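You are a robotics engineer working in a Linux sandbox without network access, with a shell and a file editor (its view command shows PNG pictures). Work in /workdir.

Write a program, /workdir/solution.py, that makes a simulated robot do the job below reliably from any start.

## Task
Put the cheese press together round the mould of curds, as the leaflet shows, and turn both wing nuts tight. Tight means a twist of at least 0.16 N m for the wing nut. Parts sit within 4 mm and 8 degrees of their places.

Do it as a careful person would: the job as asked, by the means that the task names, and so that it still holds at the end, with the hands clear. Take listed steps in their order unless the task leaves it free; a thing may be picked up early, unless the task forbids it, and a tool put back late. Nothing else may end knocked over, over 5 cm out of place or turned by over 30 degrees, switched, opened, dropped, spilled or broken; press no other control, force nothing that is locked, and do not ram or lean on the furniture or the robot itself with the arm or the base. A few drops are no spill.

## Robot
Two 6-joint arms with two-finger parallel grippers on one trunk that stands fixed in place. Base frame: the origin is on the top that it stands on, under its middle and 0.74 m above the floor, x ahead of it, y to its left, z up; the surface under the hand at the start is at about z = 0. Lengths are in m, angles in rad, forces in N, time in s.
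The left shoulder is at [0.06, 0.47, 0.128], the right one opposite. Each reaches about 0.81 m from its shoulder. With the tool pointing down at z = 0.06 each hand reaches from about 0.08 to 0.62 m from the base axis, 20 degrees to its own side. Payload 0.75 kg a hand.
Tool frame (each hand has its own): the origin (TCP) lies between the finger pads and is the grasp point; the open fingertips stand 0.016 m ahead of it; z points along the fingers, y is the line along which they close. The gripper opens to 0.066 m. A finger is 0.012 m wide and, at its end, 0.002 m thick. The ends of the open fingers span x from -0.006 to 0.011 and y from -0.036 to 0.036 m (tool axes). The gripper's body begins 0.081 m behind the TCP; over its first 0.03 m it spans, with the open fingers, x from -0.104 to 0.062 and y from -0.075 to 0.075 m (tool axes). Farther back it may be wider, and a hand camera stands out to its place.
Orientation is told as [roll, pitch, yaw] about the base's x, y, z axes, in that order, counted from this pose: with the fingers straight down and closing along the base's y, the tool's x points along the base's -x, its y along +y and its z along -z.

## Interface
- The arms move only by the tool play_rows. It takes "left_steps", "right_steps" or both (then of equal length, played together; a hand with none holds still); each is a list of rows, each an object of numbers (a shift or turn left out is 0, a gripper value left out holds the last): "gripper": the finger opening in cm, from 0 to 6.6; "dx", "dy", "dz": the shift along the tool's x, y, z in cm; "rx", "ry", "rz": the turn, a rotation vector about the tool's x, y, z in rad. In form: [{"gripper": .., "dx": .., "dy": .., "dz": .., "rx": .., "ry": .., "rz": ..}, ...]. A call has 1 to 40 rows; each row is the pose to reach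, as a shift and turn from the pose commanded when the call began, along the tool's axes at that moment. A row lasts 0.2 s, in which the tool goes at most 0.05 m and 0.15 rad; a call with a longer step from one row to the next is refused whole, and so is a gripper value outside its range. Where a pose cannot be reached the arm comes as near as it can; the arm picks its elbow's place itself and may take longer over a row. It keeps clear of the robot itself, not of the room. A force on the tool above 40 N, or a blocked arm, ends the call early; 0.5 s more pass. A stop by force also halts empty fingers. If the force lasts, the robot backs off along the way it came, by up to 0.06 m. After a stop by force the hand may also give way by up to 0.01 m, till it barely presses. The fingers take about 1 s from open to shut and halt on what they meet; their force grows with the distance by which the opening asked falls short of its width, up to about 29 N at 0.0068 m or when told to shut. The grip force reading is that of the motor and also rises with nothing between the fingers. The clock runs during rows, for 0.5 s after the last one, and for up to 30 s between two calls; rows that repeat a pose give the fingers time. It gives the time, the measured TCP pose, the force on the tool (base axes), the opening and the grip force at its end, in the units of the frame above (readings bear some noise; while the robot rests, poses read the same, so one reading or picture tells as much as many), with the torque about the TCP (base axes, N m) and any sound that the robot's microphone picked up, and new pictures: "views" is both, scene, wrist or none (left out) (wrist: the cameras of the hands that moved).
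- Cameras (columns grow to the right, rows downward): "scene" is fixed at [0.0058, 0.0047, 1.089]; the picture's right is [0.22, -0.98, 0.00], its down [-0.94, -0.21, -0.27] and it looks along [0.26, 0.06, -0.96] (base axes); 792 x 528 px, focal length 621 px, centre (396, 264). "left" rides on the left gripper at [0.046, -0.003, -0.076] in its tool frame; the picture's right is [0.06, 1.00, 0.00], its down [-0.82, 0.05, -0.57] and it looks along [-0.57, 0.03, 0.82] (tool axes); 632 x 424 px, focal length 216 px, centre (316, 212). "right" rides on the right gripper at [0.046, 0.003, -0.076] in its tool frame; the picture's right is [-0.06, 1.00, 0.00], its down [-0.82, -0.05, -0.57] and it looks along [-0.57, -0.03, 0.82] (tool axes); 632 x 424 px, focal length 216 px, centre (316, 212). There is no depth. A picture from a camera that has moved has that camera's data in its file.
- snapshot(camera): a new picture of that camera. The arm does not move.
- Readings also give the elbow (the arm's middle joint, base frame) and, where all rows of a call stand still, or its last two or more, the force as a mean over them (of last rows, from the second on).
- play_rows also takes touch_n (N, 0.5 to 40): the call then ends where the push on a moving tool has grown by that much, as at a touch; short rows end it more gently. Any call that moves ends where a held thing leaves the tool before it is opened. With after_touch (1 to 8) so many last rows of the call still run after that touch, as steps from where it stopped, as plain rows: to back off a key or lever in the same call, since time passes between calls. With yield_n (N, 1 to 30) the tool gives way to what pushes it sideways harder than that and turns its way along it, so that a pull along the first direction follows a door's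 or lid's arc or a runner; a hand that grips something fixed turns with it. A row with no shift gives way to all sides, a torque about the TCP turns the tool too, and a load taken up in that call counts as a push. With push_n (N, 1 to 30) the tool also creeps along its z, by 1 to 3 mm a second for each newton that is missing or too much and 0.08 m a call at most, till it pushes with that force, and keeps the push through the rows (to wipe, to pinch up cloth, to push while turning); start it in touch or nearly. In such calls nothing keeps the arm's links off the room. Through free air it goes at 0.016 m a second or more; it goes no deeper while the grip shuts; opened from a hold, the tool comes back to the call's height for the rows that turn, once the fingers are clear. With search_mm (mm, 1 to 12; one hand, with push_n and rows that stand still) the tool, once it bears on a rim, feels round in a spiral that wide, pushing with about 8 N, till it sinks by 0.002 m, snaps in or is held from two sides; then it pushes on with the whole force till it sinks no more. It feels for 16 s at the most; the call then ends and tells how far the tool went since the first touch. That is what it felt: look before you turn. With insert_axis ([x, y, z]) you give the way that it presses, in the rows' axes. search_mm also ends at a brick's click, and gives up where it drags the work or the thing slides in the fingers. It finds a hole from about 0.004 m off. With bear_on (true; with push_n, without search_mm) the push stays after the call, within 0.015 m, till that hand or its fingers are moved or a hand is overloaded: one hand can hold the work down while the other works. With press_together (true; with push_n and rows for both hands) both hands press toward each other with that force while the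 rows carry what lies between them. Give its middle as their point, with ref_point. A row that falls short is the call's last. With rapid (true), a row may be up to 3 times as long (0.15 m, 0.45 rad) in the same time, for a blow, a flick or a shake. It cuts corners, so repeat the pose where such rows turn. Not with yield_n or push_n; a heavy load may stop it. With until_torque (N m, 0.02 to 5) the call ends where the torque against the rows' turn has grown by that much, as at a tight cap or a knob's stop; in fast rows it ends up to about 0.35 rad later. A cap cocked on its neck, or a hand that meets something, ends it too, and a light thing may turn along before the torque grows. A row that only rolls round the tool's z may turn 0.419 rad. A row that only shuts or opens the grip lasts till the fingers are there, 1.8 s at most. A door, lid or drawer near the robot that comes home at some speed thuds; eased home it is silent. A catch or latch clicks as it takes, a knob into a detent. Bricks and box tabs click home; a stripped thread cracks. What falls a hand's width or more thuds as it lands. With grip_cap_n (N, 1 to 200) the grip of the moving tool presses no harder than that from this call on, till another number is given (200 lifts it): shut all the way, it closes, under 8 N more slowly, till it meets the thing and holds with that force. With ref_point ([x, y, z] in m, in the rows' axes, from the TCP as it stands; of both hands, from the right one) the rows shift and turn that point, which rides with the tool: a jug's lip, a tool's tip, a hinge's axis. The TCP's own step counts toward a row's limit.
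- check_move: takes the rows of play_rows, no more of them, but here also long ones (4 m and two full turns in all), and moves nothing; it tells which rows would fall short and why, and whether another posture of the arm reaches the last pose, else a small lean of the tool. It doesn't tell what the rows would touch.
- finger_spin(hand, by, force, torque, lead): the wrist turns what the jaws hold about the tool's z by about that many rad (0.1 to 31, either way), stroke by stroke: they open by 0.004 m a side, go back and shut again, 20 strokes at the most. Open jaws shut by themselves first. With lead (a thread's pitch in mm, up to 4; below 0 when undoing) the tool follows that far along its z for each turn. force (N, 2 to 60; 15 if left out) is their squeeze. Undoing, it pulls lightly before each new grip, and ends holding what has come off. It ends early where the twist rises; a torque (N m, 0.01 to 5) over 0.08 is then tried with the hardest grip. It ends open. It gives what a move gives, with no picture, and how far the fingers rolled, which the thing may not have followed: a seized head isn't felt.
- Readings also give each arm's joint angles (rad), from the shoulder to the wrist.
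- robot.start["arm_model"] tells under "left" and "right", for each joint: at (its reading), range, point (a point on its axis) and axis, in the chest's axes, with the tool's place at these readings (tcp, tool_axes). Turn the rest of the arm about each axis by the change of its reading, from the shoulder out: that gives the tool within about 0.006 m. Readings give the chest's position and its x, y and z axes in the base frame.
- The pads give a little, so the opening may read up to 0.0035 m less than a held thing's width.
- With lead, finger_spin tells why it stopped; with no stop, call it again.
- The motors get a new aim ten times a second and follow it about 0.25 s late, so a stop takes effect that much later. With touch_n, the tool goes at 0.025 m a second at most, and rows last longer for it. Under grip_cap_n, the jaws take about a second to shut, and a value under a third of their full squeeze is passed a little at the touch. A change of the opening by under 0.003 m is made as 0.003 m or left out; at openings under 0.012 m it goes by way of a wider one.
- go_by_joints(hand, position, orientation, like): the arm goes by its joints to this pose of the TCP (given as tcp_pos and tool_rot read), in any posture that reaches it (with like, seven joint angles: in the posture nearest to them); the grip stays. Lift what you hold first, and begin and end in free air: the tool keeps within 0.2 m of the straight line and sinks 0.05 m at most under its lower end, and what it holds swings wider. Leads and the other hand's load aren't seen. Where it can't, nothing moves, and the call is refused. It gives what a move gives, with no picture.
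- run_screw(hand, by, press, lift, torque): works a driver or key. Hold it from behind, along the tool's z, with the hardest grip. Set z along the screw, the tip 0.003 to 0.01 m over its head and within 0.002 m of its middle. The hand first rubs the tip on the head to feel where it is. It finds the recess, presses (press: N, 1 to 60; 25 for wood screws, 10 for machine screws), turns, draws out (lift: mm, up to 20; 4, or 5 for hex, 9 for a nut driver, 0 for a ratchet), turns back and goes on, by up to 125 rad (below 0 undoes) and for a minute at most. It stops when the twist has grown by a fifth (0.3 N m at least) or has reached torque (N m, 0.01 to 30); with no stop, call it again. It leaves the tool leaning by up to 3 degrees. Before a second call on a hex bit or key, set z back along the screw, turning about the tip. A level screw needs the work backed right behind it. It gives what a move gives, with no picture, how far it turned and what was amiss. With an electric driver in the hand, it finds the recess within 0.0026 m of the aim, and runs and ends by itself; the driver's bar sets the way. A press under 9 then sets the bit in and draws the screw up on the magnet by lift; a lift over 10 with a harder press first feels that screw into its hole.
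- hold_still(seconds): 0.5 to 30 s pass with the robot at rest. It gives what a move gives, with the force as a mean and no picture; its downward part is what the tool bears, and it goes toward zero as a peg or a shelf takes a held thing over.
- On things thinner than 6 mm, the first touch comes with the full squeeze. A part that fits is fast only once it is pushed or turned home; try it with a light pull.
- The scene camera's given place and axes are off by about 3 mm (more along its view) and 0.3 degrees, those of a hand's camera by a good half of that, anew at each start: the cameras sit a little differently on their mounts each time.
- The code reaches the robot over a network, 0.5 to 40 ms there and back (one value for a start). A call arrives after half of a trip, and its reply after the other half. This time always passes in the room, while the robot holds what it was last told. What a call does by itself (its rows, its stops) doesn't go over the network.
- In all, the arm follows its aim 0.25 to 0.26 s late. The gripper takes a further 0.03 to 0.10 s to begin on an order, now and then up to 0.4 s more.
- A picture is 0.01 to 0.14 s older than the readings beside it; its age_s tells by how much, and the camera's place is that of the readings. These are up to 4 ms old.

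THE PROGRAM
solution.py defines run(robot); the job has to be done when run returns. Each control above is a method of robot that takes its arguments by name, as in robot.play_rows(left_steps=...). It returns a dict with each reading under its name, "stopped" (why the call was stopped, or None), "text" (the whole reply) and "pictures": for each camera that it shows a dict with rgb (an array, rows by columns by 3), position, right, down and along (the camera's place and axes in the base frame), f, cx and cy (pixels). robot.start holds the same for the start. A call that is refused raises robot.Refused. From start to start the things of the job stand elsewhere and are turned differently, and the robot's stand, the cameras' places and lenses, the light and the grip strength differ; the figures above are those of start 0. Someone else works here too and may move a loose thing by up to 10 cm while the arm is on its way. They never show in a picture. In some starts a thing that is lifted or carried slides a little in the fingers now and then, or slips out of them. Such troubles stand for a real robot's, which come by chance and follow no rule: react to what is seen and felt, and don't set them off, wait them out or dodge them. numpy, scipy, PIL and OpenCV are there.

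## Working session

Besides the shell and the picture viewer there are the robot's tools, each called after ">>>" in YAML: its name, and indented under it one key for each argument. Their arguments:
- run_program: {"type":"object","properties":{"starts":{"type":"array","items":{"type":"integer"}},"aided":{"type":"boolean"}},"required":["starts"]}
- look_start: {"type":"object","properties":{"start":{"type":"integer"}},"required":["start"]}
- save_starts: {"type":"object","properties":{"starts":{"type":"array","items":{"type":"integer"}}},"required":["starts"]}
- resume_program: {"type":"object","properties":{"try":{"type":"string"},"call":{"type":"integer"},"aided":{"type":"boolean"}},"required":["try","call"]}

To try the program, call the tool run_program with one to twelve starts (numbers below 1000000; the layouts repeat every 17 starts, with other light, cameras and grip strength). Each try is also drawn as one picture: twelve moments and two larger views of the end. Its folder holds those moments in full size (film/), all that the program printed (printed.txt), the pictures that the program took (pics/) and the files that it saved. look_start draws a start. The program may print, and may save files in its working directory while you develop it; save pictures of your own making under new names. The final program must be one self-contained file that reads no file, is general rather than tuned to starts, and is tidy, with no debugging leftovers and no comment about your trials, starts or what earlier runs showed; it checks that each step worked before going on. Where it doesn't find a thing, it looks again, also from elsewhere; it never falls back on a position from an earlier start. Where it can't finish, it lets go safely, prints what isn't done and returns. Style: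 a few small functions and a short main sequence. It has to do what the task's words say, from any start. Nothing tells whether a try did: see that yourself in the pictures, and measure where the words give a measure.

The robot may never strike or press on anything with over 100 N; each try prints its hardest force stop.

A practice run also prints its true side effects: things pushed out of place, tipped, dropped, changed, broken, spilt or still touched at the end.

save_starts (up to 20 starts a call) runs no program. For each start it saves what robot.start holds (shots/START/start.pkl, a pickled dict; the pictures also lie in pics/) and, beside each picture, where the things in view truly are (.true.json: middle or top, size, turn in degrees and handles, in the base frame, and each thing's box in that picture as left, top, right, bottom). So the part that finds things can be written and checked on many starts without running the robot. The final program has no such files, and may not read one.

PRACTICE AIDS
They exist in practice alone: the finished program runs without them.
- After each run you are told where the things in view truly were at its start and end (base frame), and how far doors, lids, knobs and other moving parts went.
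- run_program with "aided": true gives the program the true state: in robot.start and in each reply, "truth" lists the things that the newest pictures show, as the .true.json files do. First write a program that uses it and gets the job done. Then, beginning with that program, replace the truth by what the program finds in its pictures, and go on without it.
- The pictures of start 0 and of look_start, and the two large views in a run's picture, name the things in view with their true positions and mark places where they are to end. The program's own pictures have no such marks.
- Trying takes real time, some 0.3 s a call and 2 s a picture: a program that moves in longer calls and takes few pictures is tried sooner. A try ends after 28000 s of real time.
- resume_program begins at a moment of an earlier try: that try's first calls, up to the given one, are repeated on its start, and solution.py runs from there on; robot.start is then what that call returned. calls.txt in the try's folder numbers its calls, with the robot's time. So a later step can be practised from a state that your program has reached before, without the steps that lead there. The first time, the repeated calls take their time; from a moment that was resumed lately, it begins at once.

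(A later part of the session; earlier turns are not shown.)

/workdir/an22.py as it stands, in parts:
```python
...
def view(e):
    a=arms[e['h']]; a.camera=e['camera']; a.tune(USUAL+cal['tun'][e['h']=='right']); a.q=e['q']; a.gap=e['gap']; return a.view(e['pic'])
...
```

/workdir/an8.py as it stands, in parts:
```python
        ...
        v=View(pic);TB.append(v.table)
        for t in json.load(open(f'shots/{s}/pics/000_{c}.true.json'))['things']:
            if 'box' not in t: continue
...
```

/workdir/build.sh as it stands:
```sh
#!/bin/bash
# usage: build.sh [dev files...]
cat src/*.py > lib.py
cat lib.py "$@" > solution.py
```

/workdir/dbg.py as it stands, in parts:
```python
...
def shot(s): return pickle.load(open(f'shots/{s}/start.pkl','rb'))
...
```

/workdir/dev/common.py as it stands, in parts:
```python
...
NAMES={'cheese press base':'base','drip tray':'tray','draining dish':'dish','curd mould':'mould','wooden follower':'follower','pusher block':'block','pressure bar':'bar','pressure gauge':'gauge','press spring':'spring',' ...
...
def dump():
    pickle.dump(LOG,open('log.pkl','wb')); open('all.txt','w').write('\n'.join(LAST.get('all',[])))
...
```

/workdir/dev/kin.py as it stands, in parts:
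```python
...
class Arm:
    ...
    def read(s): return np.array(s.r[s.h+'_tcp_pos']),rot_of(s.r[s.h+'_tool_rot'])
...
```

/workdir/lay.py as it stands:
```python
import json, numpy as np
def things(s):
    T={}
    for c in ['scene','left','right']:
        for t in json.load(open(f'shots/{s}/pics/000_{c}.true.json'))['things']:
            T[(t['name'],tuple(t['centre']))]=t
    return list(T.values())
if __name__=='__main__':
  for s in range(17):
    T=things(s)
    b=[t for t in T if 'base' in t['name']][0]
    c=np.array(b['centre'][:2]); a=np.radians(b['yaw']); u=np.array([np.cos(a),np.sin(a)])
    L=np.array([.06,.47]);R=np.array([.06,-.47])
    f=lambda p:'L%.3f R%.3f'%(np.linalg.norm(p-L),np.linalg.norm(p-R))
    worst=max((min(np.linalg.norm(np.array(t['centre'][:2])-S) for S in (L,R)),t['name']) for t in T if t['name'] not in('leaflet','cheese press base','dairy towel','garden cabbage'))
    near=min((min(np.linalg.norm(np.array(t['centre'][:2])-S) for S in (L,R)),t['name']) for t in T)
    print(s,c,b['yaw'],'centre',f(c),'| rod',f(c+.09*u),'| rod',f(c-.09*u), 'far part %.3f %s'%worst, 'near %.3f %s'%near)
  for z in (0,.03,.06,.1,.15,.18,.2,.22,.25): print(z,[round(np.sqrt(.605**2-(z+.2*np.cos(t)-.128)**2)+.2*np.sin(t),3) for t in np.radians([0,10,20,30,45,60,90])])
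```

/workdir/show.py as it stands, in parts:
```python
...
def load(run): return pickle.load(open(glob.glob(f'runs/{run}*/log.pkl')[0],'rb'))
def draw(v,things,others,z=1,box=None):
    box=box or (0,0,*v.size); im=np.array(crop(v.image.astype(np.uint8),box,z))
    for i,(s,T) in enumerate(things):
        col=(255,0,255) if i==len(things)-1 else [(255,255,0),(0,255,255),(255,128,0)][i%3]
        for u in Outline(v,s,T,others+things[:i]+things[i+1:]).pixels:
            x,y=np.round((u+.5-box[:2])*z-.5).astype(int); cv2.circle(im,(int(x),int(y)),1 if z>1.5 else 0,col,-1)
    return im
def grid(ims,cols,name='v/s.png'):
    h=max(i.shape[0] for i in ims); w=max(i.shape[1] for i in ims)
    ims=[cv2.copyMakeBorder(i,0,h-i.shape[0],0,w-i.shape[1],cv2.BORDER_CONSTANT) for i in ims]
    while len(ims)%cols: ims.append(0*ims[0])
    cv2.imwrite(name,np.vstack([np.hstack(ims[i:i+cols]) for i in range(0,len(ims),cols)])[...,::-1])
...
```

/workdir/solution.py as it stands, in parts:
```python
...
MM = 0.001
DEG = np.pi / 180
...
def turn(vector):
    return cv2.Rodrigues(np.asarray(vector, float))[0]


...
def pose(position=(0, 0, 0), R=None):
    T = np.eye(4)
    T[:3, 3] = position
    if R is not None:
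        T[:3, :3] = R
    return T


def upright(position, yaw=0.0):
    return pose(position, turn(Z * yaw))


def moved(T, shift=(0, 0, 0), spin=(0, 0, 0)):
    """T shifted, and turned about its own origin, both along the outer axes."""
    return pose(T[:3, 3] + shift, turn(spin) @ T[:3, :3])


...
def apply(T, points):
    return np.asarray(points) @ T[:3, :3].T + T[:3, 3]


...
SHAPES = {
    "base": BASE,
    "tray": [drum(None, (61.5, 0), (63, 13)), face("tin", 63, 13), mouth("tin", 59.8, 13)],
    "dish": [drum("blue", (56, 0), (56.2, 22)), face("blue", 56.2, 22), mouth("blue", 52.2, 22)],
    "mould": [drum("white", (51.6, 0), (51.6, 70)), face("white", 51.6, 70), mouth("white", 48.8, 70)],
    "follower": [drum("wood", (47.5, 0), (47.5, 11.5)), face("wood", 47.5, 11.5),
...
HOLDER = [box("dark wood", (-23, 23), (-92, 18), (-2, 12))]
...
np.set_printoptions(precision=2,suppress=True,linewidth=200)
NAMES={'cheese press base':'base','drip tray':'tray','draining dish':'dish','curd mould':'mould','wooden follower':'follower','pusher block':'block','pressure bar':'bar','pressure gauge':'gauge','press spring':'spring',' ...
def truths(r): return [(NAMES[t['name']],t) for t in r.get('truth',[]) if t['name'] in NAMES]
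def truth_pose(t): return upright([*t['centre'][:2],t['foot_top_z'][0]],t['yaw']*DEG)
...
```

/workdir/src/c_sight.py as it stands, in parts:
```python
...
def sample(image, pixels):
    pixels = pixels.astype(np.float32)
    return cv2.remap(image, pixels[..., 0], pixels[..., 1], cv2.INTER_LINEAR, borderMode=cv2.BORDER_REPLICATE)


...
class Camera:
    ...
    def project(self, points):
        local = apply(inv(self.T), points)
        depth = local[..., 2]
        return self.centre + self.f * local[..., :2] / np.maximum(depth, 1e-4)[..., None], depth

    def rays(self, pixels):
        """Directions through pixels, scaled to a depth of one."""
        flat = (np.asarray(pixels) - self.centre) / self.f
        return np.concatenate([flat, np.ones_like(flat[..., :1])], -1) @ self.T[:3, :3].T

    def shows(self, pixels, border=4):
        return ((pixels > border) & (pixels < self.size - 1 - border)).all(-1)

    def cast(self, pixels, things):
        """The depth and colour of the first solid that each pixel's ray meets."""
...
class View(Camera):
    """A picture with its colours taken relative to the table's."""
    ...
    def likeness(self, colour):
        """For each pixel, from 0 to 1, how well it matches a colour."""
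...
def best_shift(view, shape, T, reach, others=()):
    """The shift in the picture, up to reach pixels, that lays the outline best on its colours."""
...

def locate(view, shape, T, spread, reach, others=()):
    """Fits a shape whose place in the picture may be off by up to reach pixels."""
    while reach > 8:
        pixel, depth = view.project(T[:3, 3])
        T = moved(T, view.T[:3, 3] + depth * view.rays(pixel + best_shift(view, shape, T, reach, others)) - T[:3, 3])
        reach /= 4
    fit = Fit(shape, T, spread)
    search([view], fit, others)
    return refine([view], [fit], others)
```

View /workdir/v/s.png

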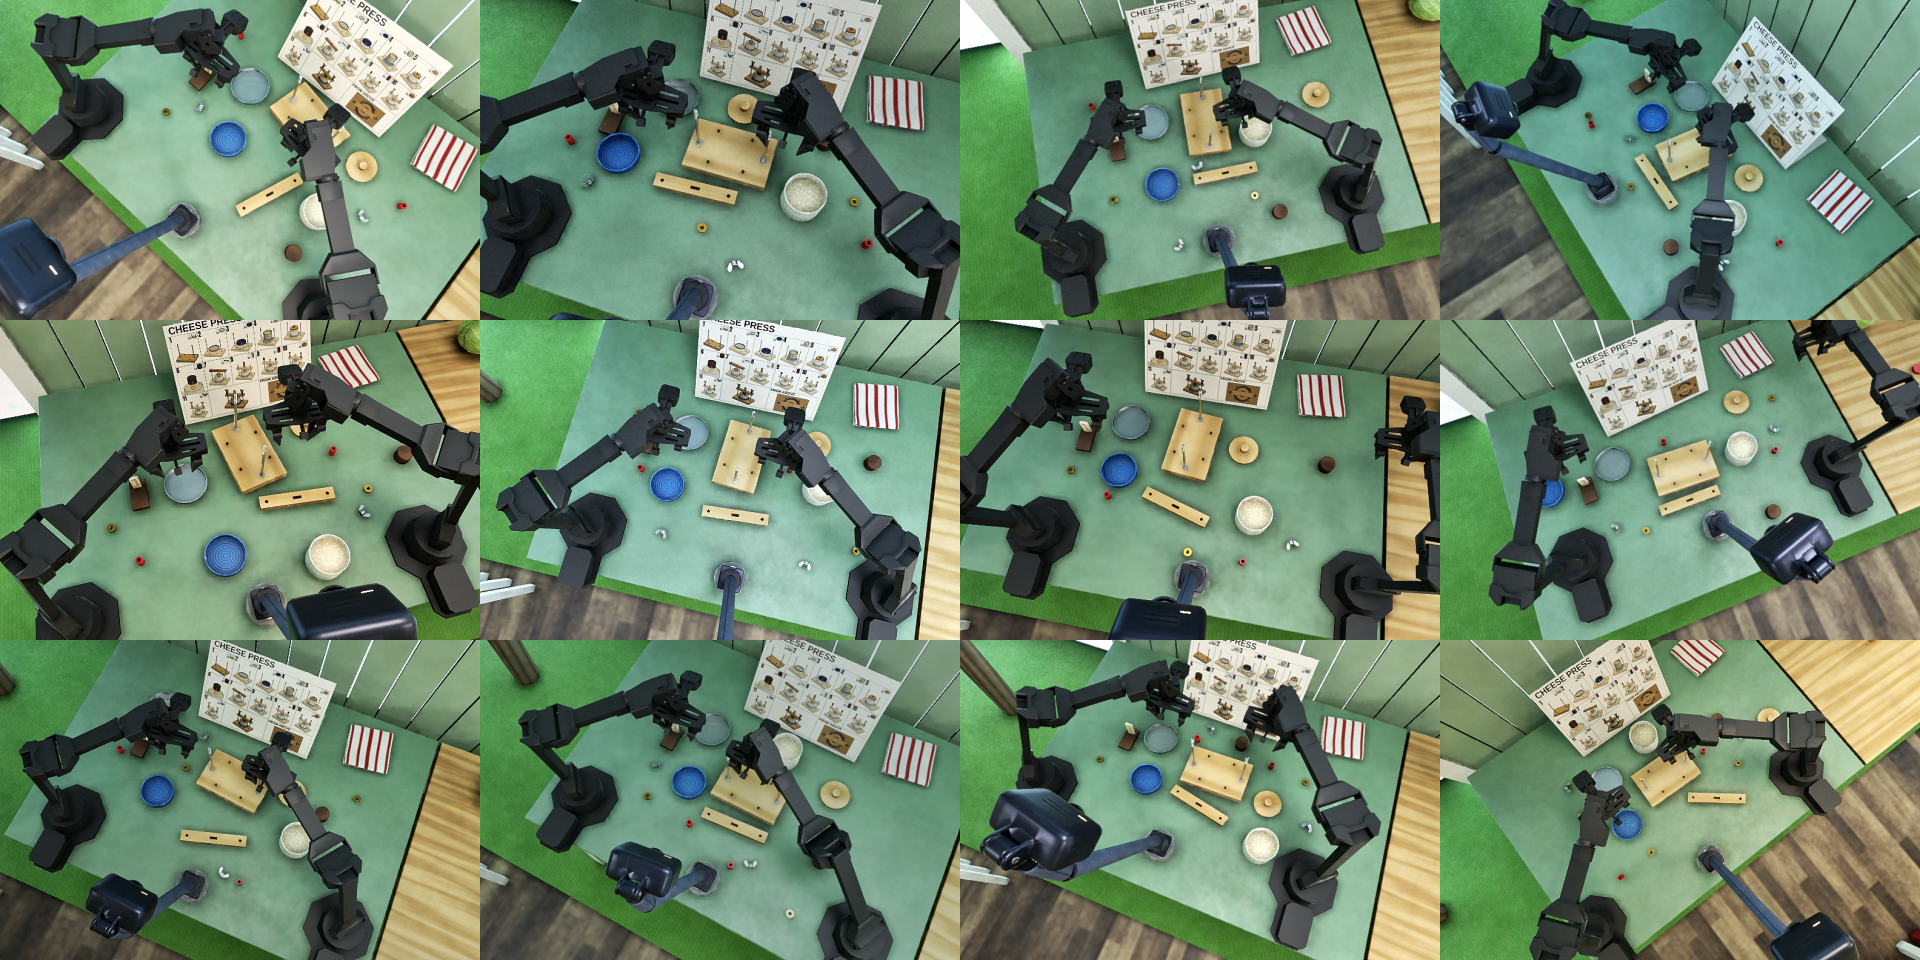

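```bash
cd /workdir && cat > src/g_survey.py <<'E'
# ---------------------------------------------------------------- finding the parts

# Each part's main colour, the height at which it shows, and the size of its patch (mm).
LOOKS = {
    "base": ("wood", 30, 140), "tray": ("tin", 5, 120), "dish": ("blue", 15, 110), "mould": ("white", 60, 100),
    "follower": ("wood", 12, 90), "block": ("dark wood", 30, 48), "bar": ("wood", 20, 36), "gauge": ("dark wood", 12, 46),
    "spring": ("red", 22, 19), "collar": ("brass", 8, 24), "nut": ("steel", 10, 26),
}
TABLE = np.moveaxis(np.mgrid[-0.12:0.66:0.003, -0.6:0.6:0.003, 0:1][..., 0], 0, -1)
NUT_LYING = pose([0, 0.011, 0.008], turn(X * np.pi / 2))
FOUND = 0.3


def from_above(view, colour, height):
    """How well each spot of a grid over the table, at that height, matches a colour."""
    pixels, depth = view.project(TABLE + height * Z)
    return sample(view.likeness(colour), pixels) * view.shows(pixels) * (depth > 0.05) * (depth < 0.0025 * view.f)


def spots(view, kind, count=8):
    """The places where a patch of the part's colour and size stands out most from the table."""
    colour, height, size = LOOKS[kind]
    like, table = (from_above(view, name, height * MM).astype(np.float32) for name in (colour, "table"))
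    inner, outer = (cv2.GaussianBlur(like, (0, 0), size / 3 * share) for share in (0.3, 0.9))
    patch = (inner - 0.8 * outer) * cv2.GaussianBlur(table, (0, 0), size / 3 + 5)
    peaks = np.argwhere((patch == cv2.dilate(patch, np.ones((9, 9)))) & (patch > 0.01))
    return [TABLE[i, j] for i, j in sorted(peaks, key=lambda ij: -patch[tuple(ij)])[:count]]


def standing_out(view, shape, T, colour, others):
    """How well a shape's picture has that colour, and how much of what surrounds it is table."""
    inside = np.zeros(view.size[::-1], np.uint8)
    for solid in shape:
        pixels, depth = view.project(apply(T, solid.corners))
        if depth.min() > 0.02 and solid.corners[:, 2].min() < 0.03:
            cv2.fillConvexPoly(inside, cv2.convexHull(np.rint(pixels * 8).astype(np.int32)), 1, shift=3)
    width = int(np.clip(0.006 * view.f / view.project(T[:3, 3])[1], 2, 12))
    near, far = (cv2.dilate(inside, cv2.getStructuringElement(cv2.MORPH_ELLIPSE, (k * width + 1,) * 2)) for k in (2, 4))
    rows, columns = np.nonzero(far > near)
    if inside.sum() < 12 or len(rows) < 12:
        return 0.0, 0.0
    free = np.isinf(view.cast(np.c_[columns, rows], others)[0]) * (1 - view.likeness("black")[rows, columns])
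    table = (view.likeness("table")[rows, columns] * free).sum() / max(free.sum(), 0.6 * len(rows))
    return view.likeness(colour)[inside > 0].mean(), table


def sightings(view, kind, others):
    """Where a view shows a part of this kind lying on the table, as (score, pose), the best first."""
    shape, colour, found = SHAPES[kind] + HOLDER * (kind == "gauge"), LOOKS[kind][0], []
    rest = {"nut": NUT_LYING, "gauge": pose([0, 0.037, 0])}.get(kind, np.eye(4))
    yaws = np.arange(0, {"base": 180, "bar": 180, "gauge": 360, "nut": 360}.get(kind, 1), 15) * DEG
    for spot in spots(view, kind):
        guesses = [upright(spot, yaw) @ rest for yaw in yaws]
        guesses.sort(key=lambda T: -np.prod(standing_out(view, shape, T, colour, ())))
        for T in guesses[:1 + 3 * (kind == "nut")]:
            reach = min(80, max(shape[0].corners.max() * 0.7, 0.01) * view.f / view.project(spot)[1])
            fit = locate(view, shape, T, ON_TABLE, reach, others, slide=True)
            found.append((fit.support, *standing_out(view, shape, fit.T, colour, others), fit.count, fit.T))
    return found


ON_TABLE = np.array([5 * MM, 5 * MM, 0.5 * MM, 0.1 * DEG, 0.1 * DEG, 8 * DEG])

E
python - <<'E'
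s=open('/workdir/src/c_sight.py').read()
s=s.replace("def locate(view, shape, T, spread, reach, others=()):","def locate(view, shape, T, spread, reach, others=(), slide=False):")
s=s.replace('''up to reach pixels."""
    while reach > 8:
        pixel, depth = view.project(T[:3, 3])
        T = moved(T, view.T[:3, 3] + depth * view.rays(pixel + best_shift(view, shape, T, reach, others)) - T[:3, 3])
''','''up to reach pixels; with slide it keeps its height."""
    while reach > 8:
        pixel, depth = view.project(T[:3, 3])
        eye, ray = view.T[:3, 3], view.rays(pixel + best_shift(view, shape, T, reach, others))
        T = pose(eye + ray * ((T[2, 3] - eye[2]) / ray[2] if slide else depth), T[:3, :3])
''')
open('/workdir/src/c_sight.py','w').write(s)
E
./build.sh dev/common.py; cat > an33.py <<'E'
from solution import *
from lay import things
import sys,json
from multiprocessing import Pool
def centre(kind,T): return apply(T,[0,0,.011]) if kind=='nut' else T[:3,3]
def job(s):
    st=pickle.load(open(f'shots/{s}/start.pkl','rb')); v=View(st['pictures']['scene']); tr=[t for t in things(s)+things(s%17) if t['name'] in NAMES]; out=[]
    for kind in LOOKS:
        t0=time.time(); F=sightings(v,kind,[]); C=[np.array(t['centre'][:2]) for t in tr if NAMES[t['name']]==kind]
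        for f in F:
            d=min([norm(centre(kind,f[-1])[:2]-c) for c in C]+[1]); out.append((s,kind,d,*f[:4],time.time()-t0,f[4]))
    return out
if __name__=='__main__':
    R=sum(Pool(2).map(job,range(0,34,2)),[]); pickle.dump(R,open('an33.pkl','wb'))
    for kind in LOOKS:
        A=np.array([(r[0],)+r[2:8] for r in R if r[1]==kind]); sc=A[:,2]*A[:,3]*A[:,4]; ok=A[:,1]<.014
        best={}
        for a,x in zip(A[ok],sc[ok]): best[a[0],round(a[1],1)]=max(best.get((a[0],round(a[1],1)),(0,)),(x,*a[2:5]))
        B=np.array(sorted(best.values())); bad=np.argsort(-sc*~ok)[:3]
        print(kind,'%.1fs'%A[:,6].mean(),'true',B[:,0],'med',np.median(B[:,1:],0),'\n    false',[(int(A[i,0]),round(A[i,1],3).item(),A[i,2:5].round(2).tolist()) for i in bad])
E
OMP_NUM_THREADS=1 python an33.py
```

```text
base 0.9s true [0.15 0.43 0.52 0.55 0.58 0.66] med [0.79 0.83 0.74] 
    false [(10, 0.729, [0.63, 0.79, 0.53]), (10, 0.714, [0.49, 0.81, 0.58]), (2, 0.079, [0.42, 0.61, 0.62])]
tray 0.4s true [0.15 0.15 0.18 0.28 0.29 0.29 0.41 0.46 0.46 0.47 0.76] med [0.61 0.87 0.66] 
    false [(8, 0.523, [0.42, 0.88, 0.45]), (22, 0.172, [0.32, 0.8, 0.55]), (20, 0.65, [0.39, 0.9, 0.38])]
dish 0.1s true [0.02 0.2  0.34 0.36 0.43 0.45 0.49 0.52 0.53 0.54 0.54 0.57 0.58 0.6  0.69 0.73] med [0.74 0.9  0.76] 
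    false [(14, 0.014, [0.63, 0.94, 0.82]), (12, 0.442, [0.26, 0.37, 0.32]), (12, 0.401, [0.32, 0.07, 0.49])]
mould 0.4s true [0.12 0.14 0.15 0.23 0.29 0.29 0.3  0.35 0.36 0.42 0.52 0.52 0.54 0.67 0.71 0.73 0.75] med [0.73 0.82 0.74] 
    false [(28, 0.299, [0.25, 0.66, 0.63]), (20, 0.211, [0.34, 0.71, 0.41]), (32, 0.363, [0.39, 0.28, 0.84])]
follower 0.3s true [0.01 0.03 0.1  0.13 0.4  0.57 0.58 0.65 0.67 0.67 0.7  0.77] med [0.86 0.81 0.76] 
    false [(10, 0.333, [0.46, 0.67, 0.48]), (6, 0.487, [0.36, 0.48, 0.77]), (4, 0.296, [0.34, 0.5, 0.78])]
block 0.2s true [0.17 0.39 0.44 0.47 0.49 0.5  0.55 0.55 0.58 0.63 0.64] med [0.91 0.62 0.85] 
    false [(6, 0.582, [0.55, 0.84, 0.8]), (20, 0.66, [0.66, 0.73, 0.71]), (28, 0.56, [0.46, 0.93, 0.78])]
bar 0.7s true [0.24 0.52 0.61 0.62 0.65 0.65 0.66 0.7  0.72 0.73 0.76 0.78 0.8  0.81 0.81] med [0.97 0.82 0.93] 
    false [(14, 0.015, [0.92, 0.83, 0.74]), (4, 0.019, [0.76, 0.81, 0.88]), (6, 0.029, [0.59, 0.81, 0.88])]
gauge 0.7s true [0.01 0.1  0.23 0.25 0.31] med [0.69 0.49 0.68] 
    false [(28, 0.059, [0.5, 0.62, 0.97]), (14, 0.014, [0.66, 0.46, 0.71]), (6, 0.046, [0.45, 0.45, 0.76])]
spring 0.2s true [0.15 0.24 0.27 0.29 0.3  0.35 0.37 0.55 0.56 0.56 0.6  0.6  0.62 0.62 0.64 0.65 0.65] med [0.97 0.64 0.87] 
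    false [(18, 0.016, [0.93, 0.63, 0.94]), (8, 0.178, [0.45, 0.2, 0.35]), (20, 0.529, [0.4, 0.2, 0.36])]
collar 0.2s true [0.16 0.44 0.5  0.57 0.57 0.59 0.62 0.67 0.68 0.69 0.69 0.7  0.7  0.71 0.76 0.76 0.79] med [1.   0.7  0.96] 
    false [(14, 0.015, [0.79, 0.27, 0.74]), (26, 0.117, [0.67, 0.28, 0.48]), (0, 0.305, [0.54, 0.27, 0.45])]
nut 1.0s true [0.24 0.27 0.59 0.62 0.63 0.68 0.71 0.75 0.77 0.78 0.8  0.82 0.85 0.88 0.89 0.89 0.92] med [0.99 0.83 0.95] 
    false [(20, 0.469, [0.69, 0.86, 0.62]), (30, 0.356, [0.54, 0.85, 0.82]), (30, 0.356, [0.53, 0.84, 0.82])]
```

```bash
cd /workdir && cat > an34.py <<'E'
from show import *
from solution import truth_pose
import json
ims=[]
for s in range(34):
    st=shot(s)
    for c in ('left','scene'):
        for t in json.load(open(f'shots/{s}/pics/000_{c}.true.json'))['things']:
            if t['name']=='pressure gauge':
                b=t['box']; v=View(st['pictures'][c]); T=truth_pose(t)
                p=v.project(apply(T,[0,-.03,.02]))[0]; h=int(v.f*.085/v.project(T[:3,3])[1])
                if (c=='left' and (p[1]<150 or abs(p[0]-316)<40) and v.shows(p,20)) or (c=='scene' and s in(2,12,13,15,16)):
                    p=p.clip(h,v.size-h).astype(int); im=draw(v,[(HOLDER,T),(SHAPES['gauge'],T)],[],150/h,(p[0]-h,p[1]-h,p[0]+h,p[1]+h)); cv2.putText(im,'%d %s %d'%(s,c,t['yaw']),(4,16),0,.55,(255,255,0),2); ims.append(im)
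print(len(ims)); grid(ims[:18],6)
E
python an34.py
```

```text
Traceback (most recent call last):
  File "/workdir/an34.py", line 10, in <module>
    b=t['box']; v=View(st['pictures'][c]); T=truth_pose(t)
      ~^^^^^^^
KeyError: 'box'
```

View /workdir/v/s.png

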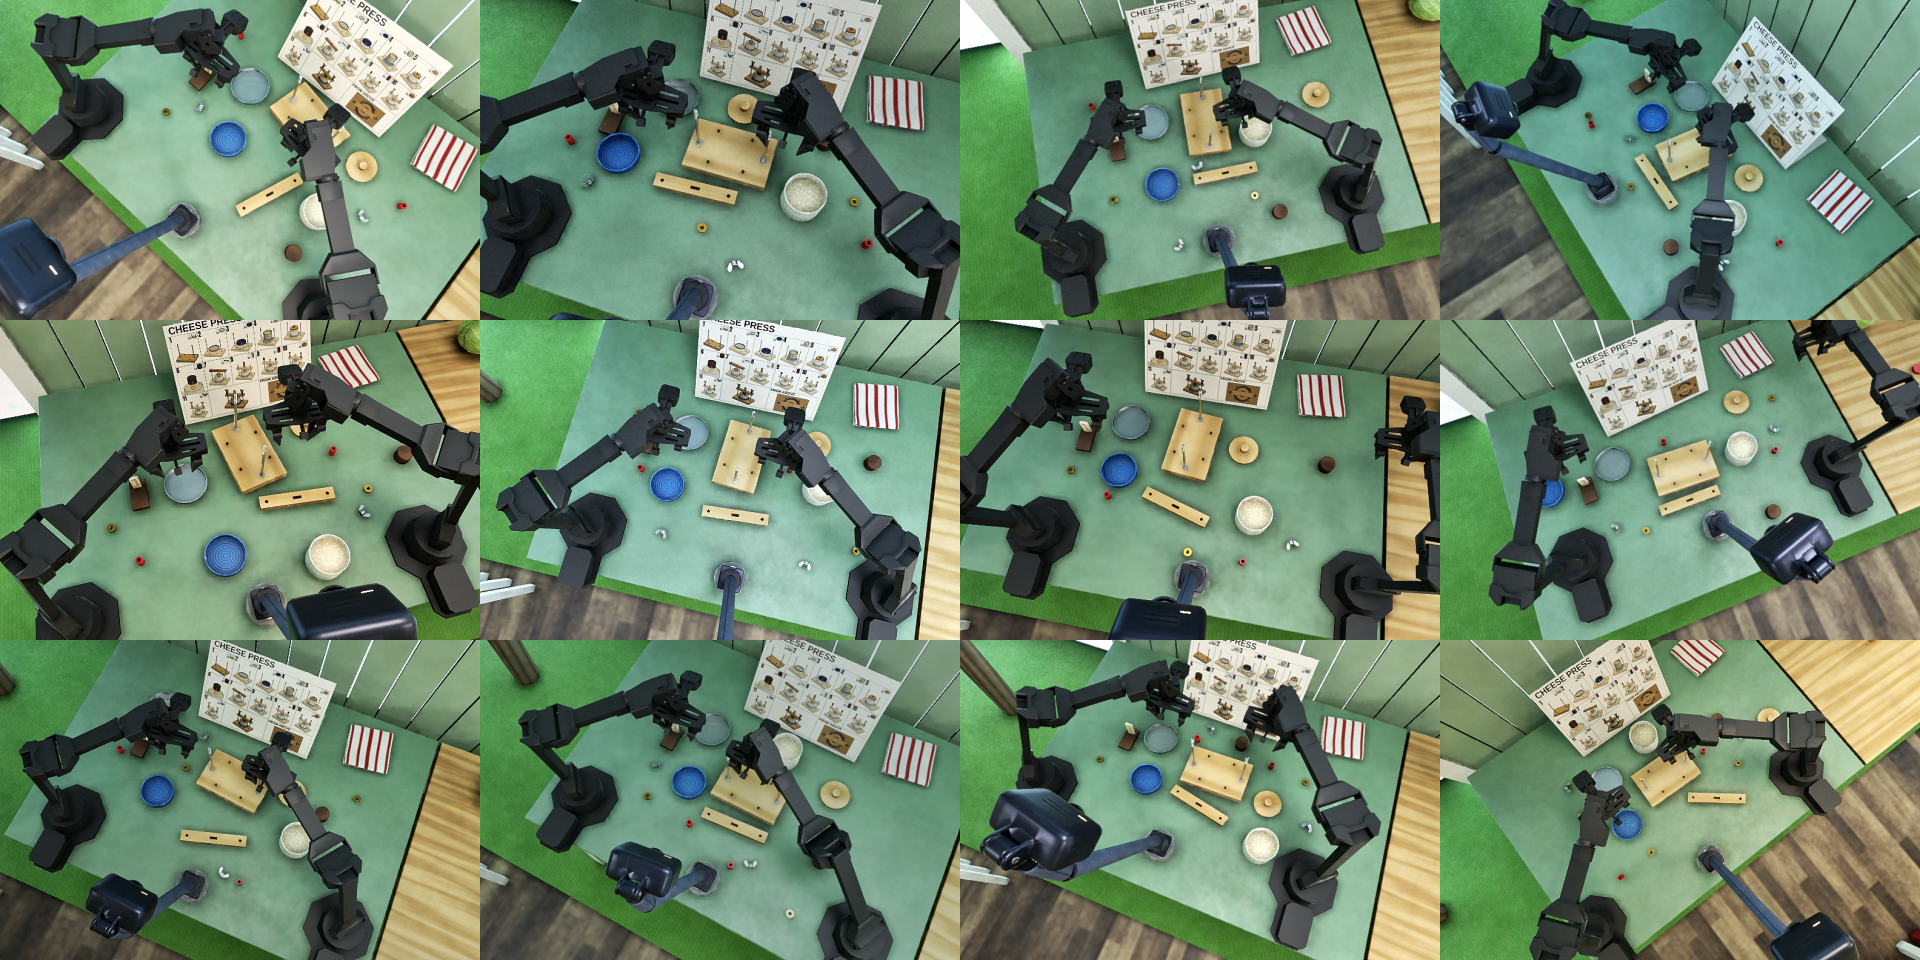

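```bash
cd /workdir && sed -i "s/b=t\['box'\]; //" an34.py && rm v/s.png && python an34.py
```

```text
24
```

View /workdir/v/s.png

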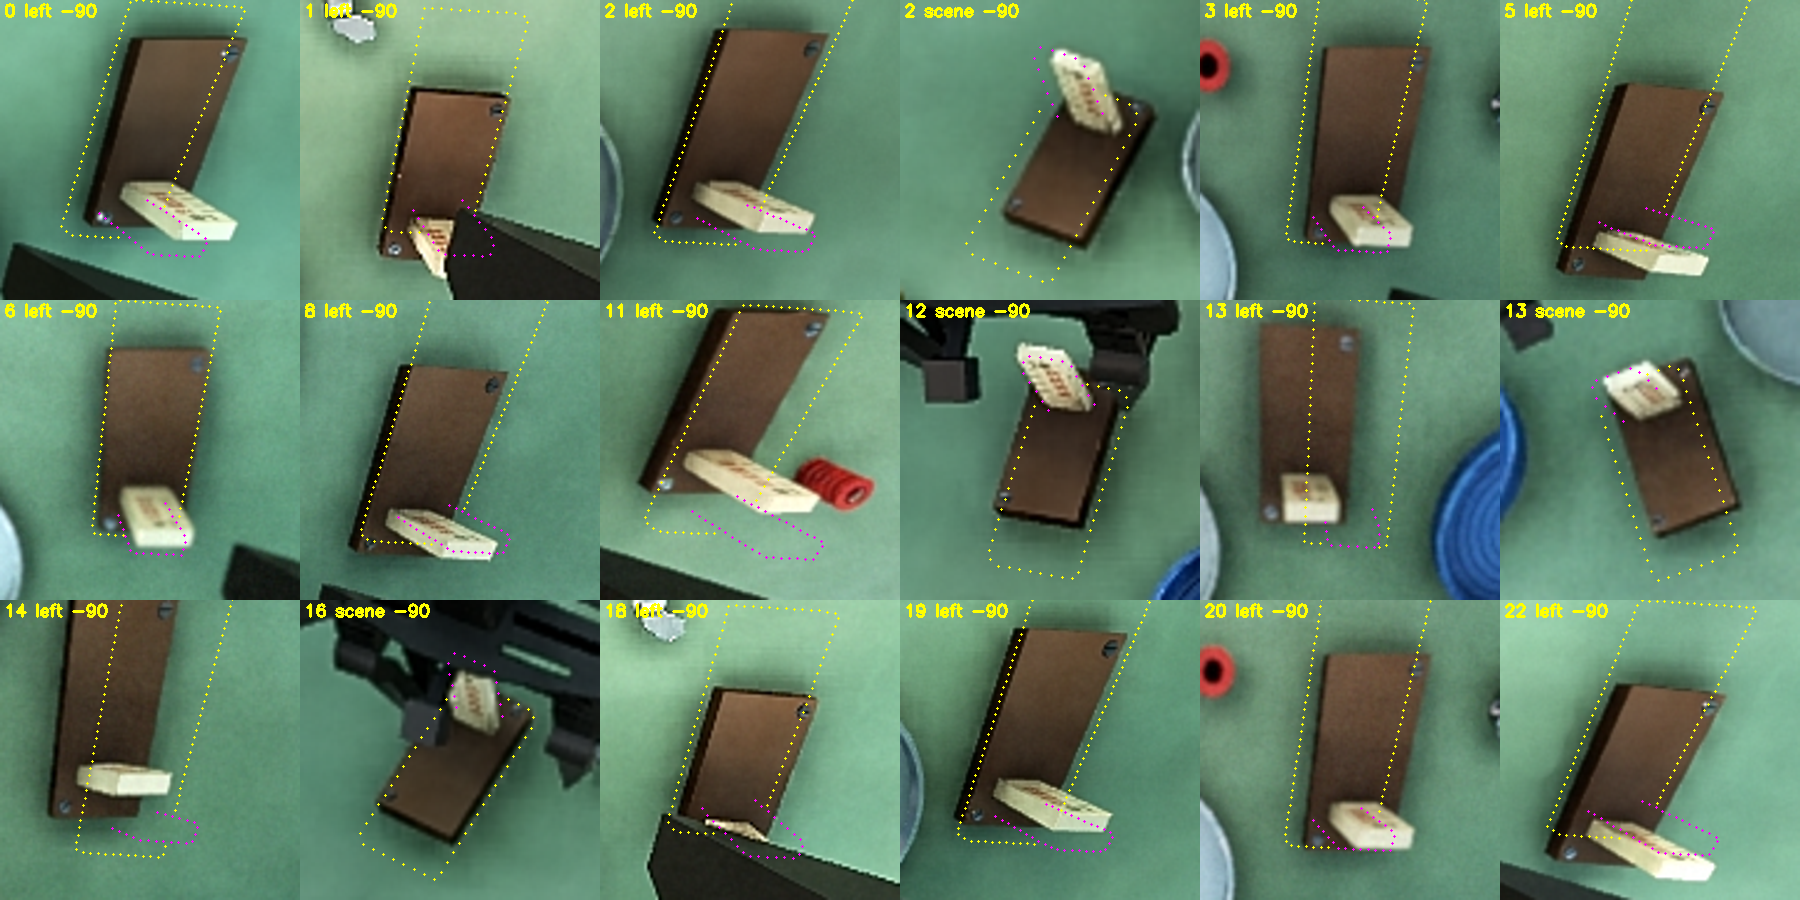

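```bash
cd /workdir && wc -l src/*.py dev/*.py && cat src/a_geo.py src/b_shapes.py
```

```text
   90 src/a_geo.py
  103 src/b_shapes.py
  241 src/c_sight.py
  259 src/d_arm.py
  115 src/e_room.py
   67 src/f_calibrate.py
   63 src/g_survey.py
  242 src/h_handle.py
    3 dev/_state.py
   72 dev/common.py
   28 dev/e1.py
   27 dev/e2.py
   26 dev/e3.py
   44 dev/e5.py
   12 dev/e6.py
   25 dev/e7.py
   15 dev/e8.py
   63 dev/kin.py
   82 dev/vis.py
 1577 total
"""Puts the cheese press together as its leaflet shows and turns both wing nuts tight.

Every part is modelled as a few convex solids.  The same models serve to find the parts in the
pictures, to calibrate the arms and to plan moves that touch nothing.  Poses are 4 x 4 matrices.
"""
import itertools

import cv2
import numpy as np
from numpy.linalg import inv, norm
from scipy.ndimage import gaussian_filter1d
from scipy.optimize import least_squares
from scipy.spatial import ConvexHull, KDTree

MM = 0.001
DEG = np.pi / 180
X, Y, Z = np.eye(3)
DOWN = np.diag([-1.0, 1.0, -1.0])


class Setback(Exception):
    """A step did not work out; it may be tried again."""


# ---------------------------------------------------------------- geometry

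def turn(vector):
    return cv2.Rodrigues(np.asarray(vector, float))[0]


def turn_vector(R):
    axis = np.array([R[2, 1] - R[1, 2], R[0, 2] - R[2, 0], R[1, 0] - R[0, 1]]) / 2
    angle = np.arctan2(norm(axis), (np.trace(R) - 1) / 2)
    return cv2.Rodrigues(R)[0].ravel() if angle > 3 else axis / np.sinc(angle / np.pi)


def pose(position=(0, 0, 0), R=None):
    T = np.eye(4)
    T[:3, 3] = position
    if R is not None:
        T[:3, :3] = R
    return T


def upright(position, yaw=0.0):
    return pose(position, turn(Z * yaw))


def moved(T, shift=(0, 0, 0), spin=(0, 0, 0)):
    """T shifted, and turned about its own origin, both along the outer axes."""
    return pose(T[:3, 3] + shift, turn(spin) @ T[:3, :3])


def change(A, B):
    """The shift and the turn that take pose A to pose B."""
    return np.r_[B[:3, 3] - A[:3, 3], turn_vector(B[:3, :3] @ A[:3, :3].T)]


def between(A, B, step=0.03, swing=0.1):
    """Evenly spaced poses after A up to B."""
    d = change(A, B)
    n = int(max(1, np.ceil(norm(d[:3]) / step), np.ceil(norm(d[3:]) / swing)))
    return [moved(A, d[:3] * k / n, d[3:] * k / n) for k in range(1, n + 1)]


def apply(T, points):
    return np.asarray(points) @ T[:3, :3].T + T[:3, 3]


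def unit(vector):
    return vector / norm(vector)


def wrap(angle, period=2 * np.pi):
    return (angle + period / 2) % period - period / 2


def bearing(vector):
    return np.arctan2(vector[1], vector[0])


def lean(T):
    """The angle between a pose's z axis and the vertical."""
    return np.arccos(np.clip(T[2, 2], -1, 1))


def levelled(T, height):
    return upright([T[0, 3], T[1, 3], height], bearing(T[:, 0]))


# ---------------------------------------------------------------- the parts (lengths in mm)

# Colours as log(red / green) and log(blue / green) relative to the table, with their spreads.
COLOURS = {
    "table": (0.0, 0.0, 0.09, 0.08), "wood": (0.42, -0.18, 0.13, 0.16),
    "dark wood": (0.56, -0.05, 0.16, 0.14), "tin": (0.12, 0.22, 0.16, 0.10),
    "blue": (-0.40, 0.70, 0.40, 0.30), "white": (0.27, 0.10, 0.11, 0.13),
    "cream": (0.31, -0.02, 0.10, 0.13), "red": (1.40, 0.08, 0.55, 0.30),
    "brass": (0.36, -0.75, 0.20, 0.42), "steel": (0.20, 0.20, 0.16, 0.12),
}


FACE, HOLE = 1, -1


class Solid:
    """A convex piece of a part.  A flat one, a FACE or a HOLE, shows its outline but hides nothing."""

    def __init__(self, corners, colour=None, flat=0):
        self.corners = np.array(corners, float) * MM
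        self.colour, self.flat = colour, flat
        if not flat:
            self.planes = np.unique(ConvexHull(self.corners).equations.round(7), axis=0)


def ring(radius, z, at=(0, 0)):
    a = np.linspace(0, 2 * np.pi, 48 if radius > 20 else 24, endpoint=False)
    return np.c_[at[0] + radius * np.cos(a), at[1] + radius * np.sin(a), z + 0 * a]


def drum(colour, *levels, at=(0, 0)):
    """A round solid through the given (radius, height) levels."""
    return Solid(np.vstack([ring(r, z, at) for r, z in levels]), colour)


def box(colour, xs, ys, zs, flat=0):
    return Solid(list(itertools.product(xs, ys, zs)), colour, flat)


def mouth(colour, radius, z, at=(0, 0)):
    return Solid(ring(radius, z, at), colour, HOLE)


def face(colour, radius, z):
    return Solid(ring(radius, z), colour, FACE)


def finger(side, back, gap=0.0):
    """The last part of one finger, from its tip to that far behind the tool's origin."""
    corners = [(PAD_X + x * (7.6 - 0.17 * z), side * (gap / 2 + y * (10.8 - 0.55 * z)), z)
               for x in (-1, 1) for y in (0, 1) for z in (16, -back)]
    return Solid(corners, "black")


def wing(side):
    corners = [(7, 2.4), (11.6, 2.4), (20.1, 14), (18.5, 22), (12.6, 22), (7, 11)]
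    return Solid([(side * x, y, z) for x, z in corners for y in (-1.5, 1.5)], "steel")


def skin(shape, spacing):
    """Points spread over a shape's surface."""
    points = []
    for solid in shape:
        for a, b, c in [] if solid.flat else solid.corners[ConvexHull(solid.corners).simplices]:
            steps = np.linspace(0, 1, int(2 * max(norm(a - b), norm(b - c), norm(c - a)) / spacing) + 2)
            points += [a + u * (b - a) + v * (c - a) for u in steps for v in steps if u + v < 1.001]
    points = np.array(points)
    points = points[np.argsort(-norm(points - points.mean(0), axis=1))]
    return points[np.unique(np.round(points / spacing), axis=0, return_index=True)[1]]


PAD_X = 2.5
FINGERS = {side: [finger(side, 58), box("black", (-24, 28), (0, side * 42), (-80, -52))] for side in (1, -1)}
HAND_SHAPE = [box("black", (-38, 36), (-77, 77), (-105, -75)), box("black", (-38, 30), (-46, 46), (-225, -105)),
              box("black", (-108, -38), (-26, 26), (-138, -93)), box("black", (30, 62), (-13, 13), (-102, -72))]
FINGER_SKIN, HAND_SKIN = skin(FINGERS[1], 0.008), skin(HAND_SHAPE, 0.013)

ROD_X, ROD_TOP = 88 * MM, 199.2 * MM
ROD = [drum(None, (3.75, z0), (3.75, z1)) for z0, z1 in ((31, 75), (75, 120), (120, 160))] + \
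      [drum("steel", (3.7, 160), (3.7, 198.5), (3, 199.2)), drum("steel", (8.5, 29.6), (8.5, 31))]
BASE = [box(None, (-111.5, 111.5), (-71.7, 71.7), (4.9, 29.6)), box("wood", (-111.5, 111.5), (-71.7, 71.7), (29.6,), FACE)] + \
       [Solid(solid.corners / MM + X * x, solid.colour) for solid in ROD for x in (-88, 88)] + \
       [drum("dark wood", (3.45, 29.6), (3.45, 38.1), at=(x, y)) for x in (-47.35, 47.35) for y in (-47.35, 47.35)]
SHAPES = {
    "base": BASE,
    "tray": [drum(None, (61.5, 0), (63, 13)), face("tin", 63, 13), mouth("tin", 59.8, 13)],
    "dish": [drum("blue", (56, 0), (56.2, 22)), face("blue", 56.2, 22), mouth("blue", 52.2, 22)],
    "mould": [drum("white", (51.6, 0), (51.6, 70)), face("white", 51.6, 70), mouth("white", 48.8, 70)],
    "follower": [drum("wood", (47.5, 0), (47.5, 11.5)), face("wood", 47.5, 11.5),
                 drum("wood", (12.9, 11.5), (12.9, 29)), face("wood", 12.9, 29)],
    "block": [drum("dark wood", (24, 0), (24, 33.5)), face("dark wood", 24, 33.5)],
    "bar": [box("wood", (-108, 108), (-18, 18), (0, 20)), box("wood", (-108, 108), (-18, 18), (20,), FACE),
            box("wood", (-12.7, 12.7), (-4.7, 4.7), (20,), HOLE), mouth("wood", 4.7, 20, (88, 0)), mouth("wood", 4.7, 20, (-88, 0))],
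    "gauge": [box("cream", (-12, 12), (-4.1, 4.1), (0, 68))],
    "spring": [drum("red", (9.45, 0), (9.45, 30)), mouth("red", 4.85, 30)],
    "collar": [drum(None, (12.25, 0), (12.25, 7.8)), face("brass", 12.25, 7.8), mouth("brass", 4.65, 7.8)],
    "nut": [drum("steel", (7.5, 0), (7.5, 10.8)), wing(1), wing(-1)],
}
HOLDER = [box("dark wood", (-23, 23), (-92, 18), (-2, 12))]
ARM_FOOT = [drum(None, (r, 0), (r, z)) for r, z in ((112, 30), (85, 90), (68, 200))]
CAMERA_POST = [drum(None, (52, 0), (52, 60)), box(None, (-150, 25), (-25, 25), (0, 900))]

LEAFLET = [box(None, (z / 2 - 30, 195), (-212, 212), (0, z)) for z in (60, 110, 160, 210, 268)]
```

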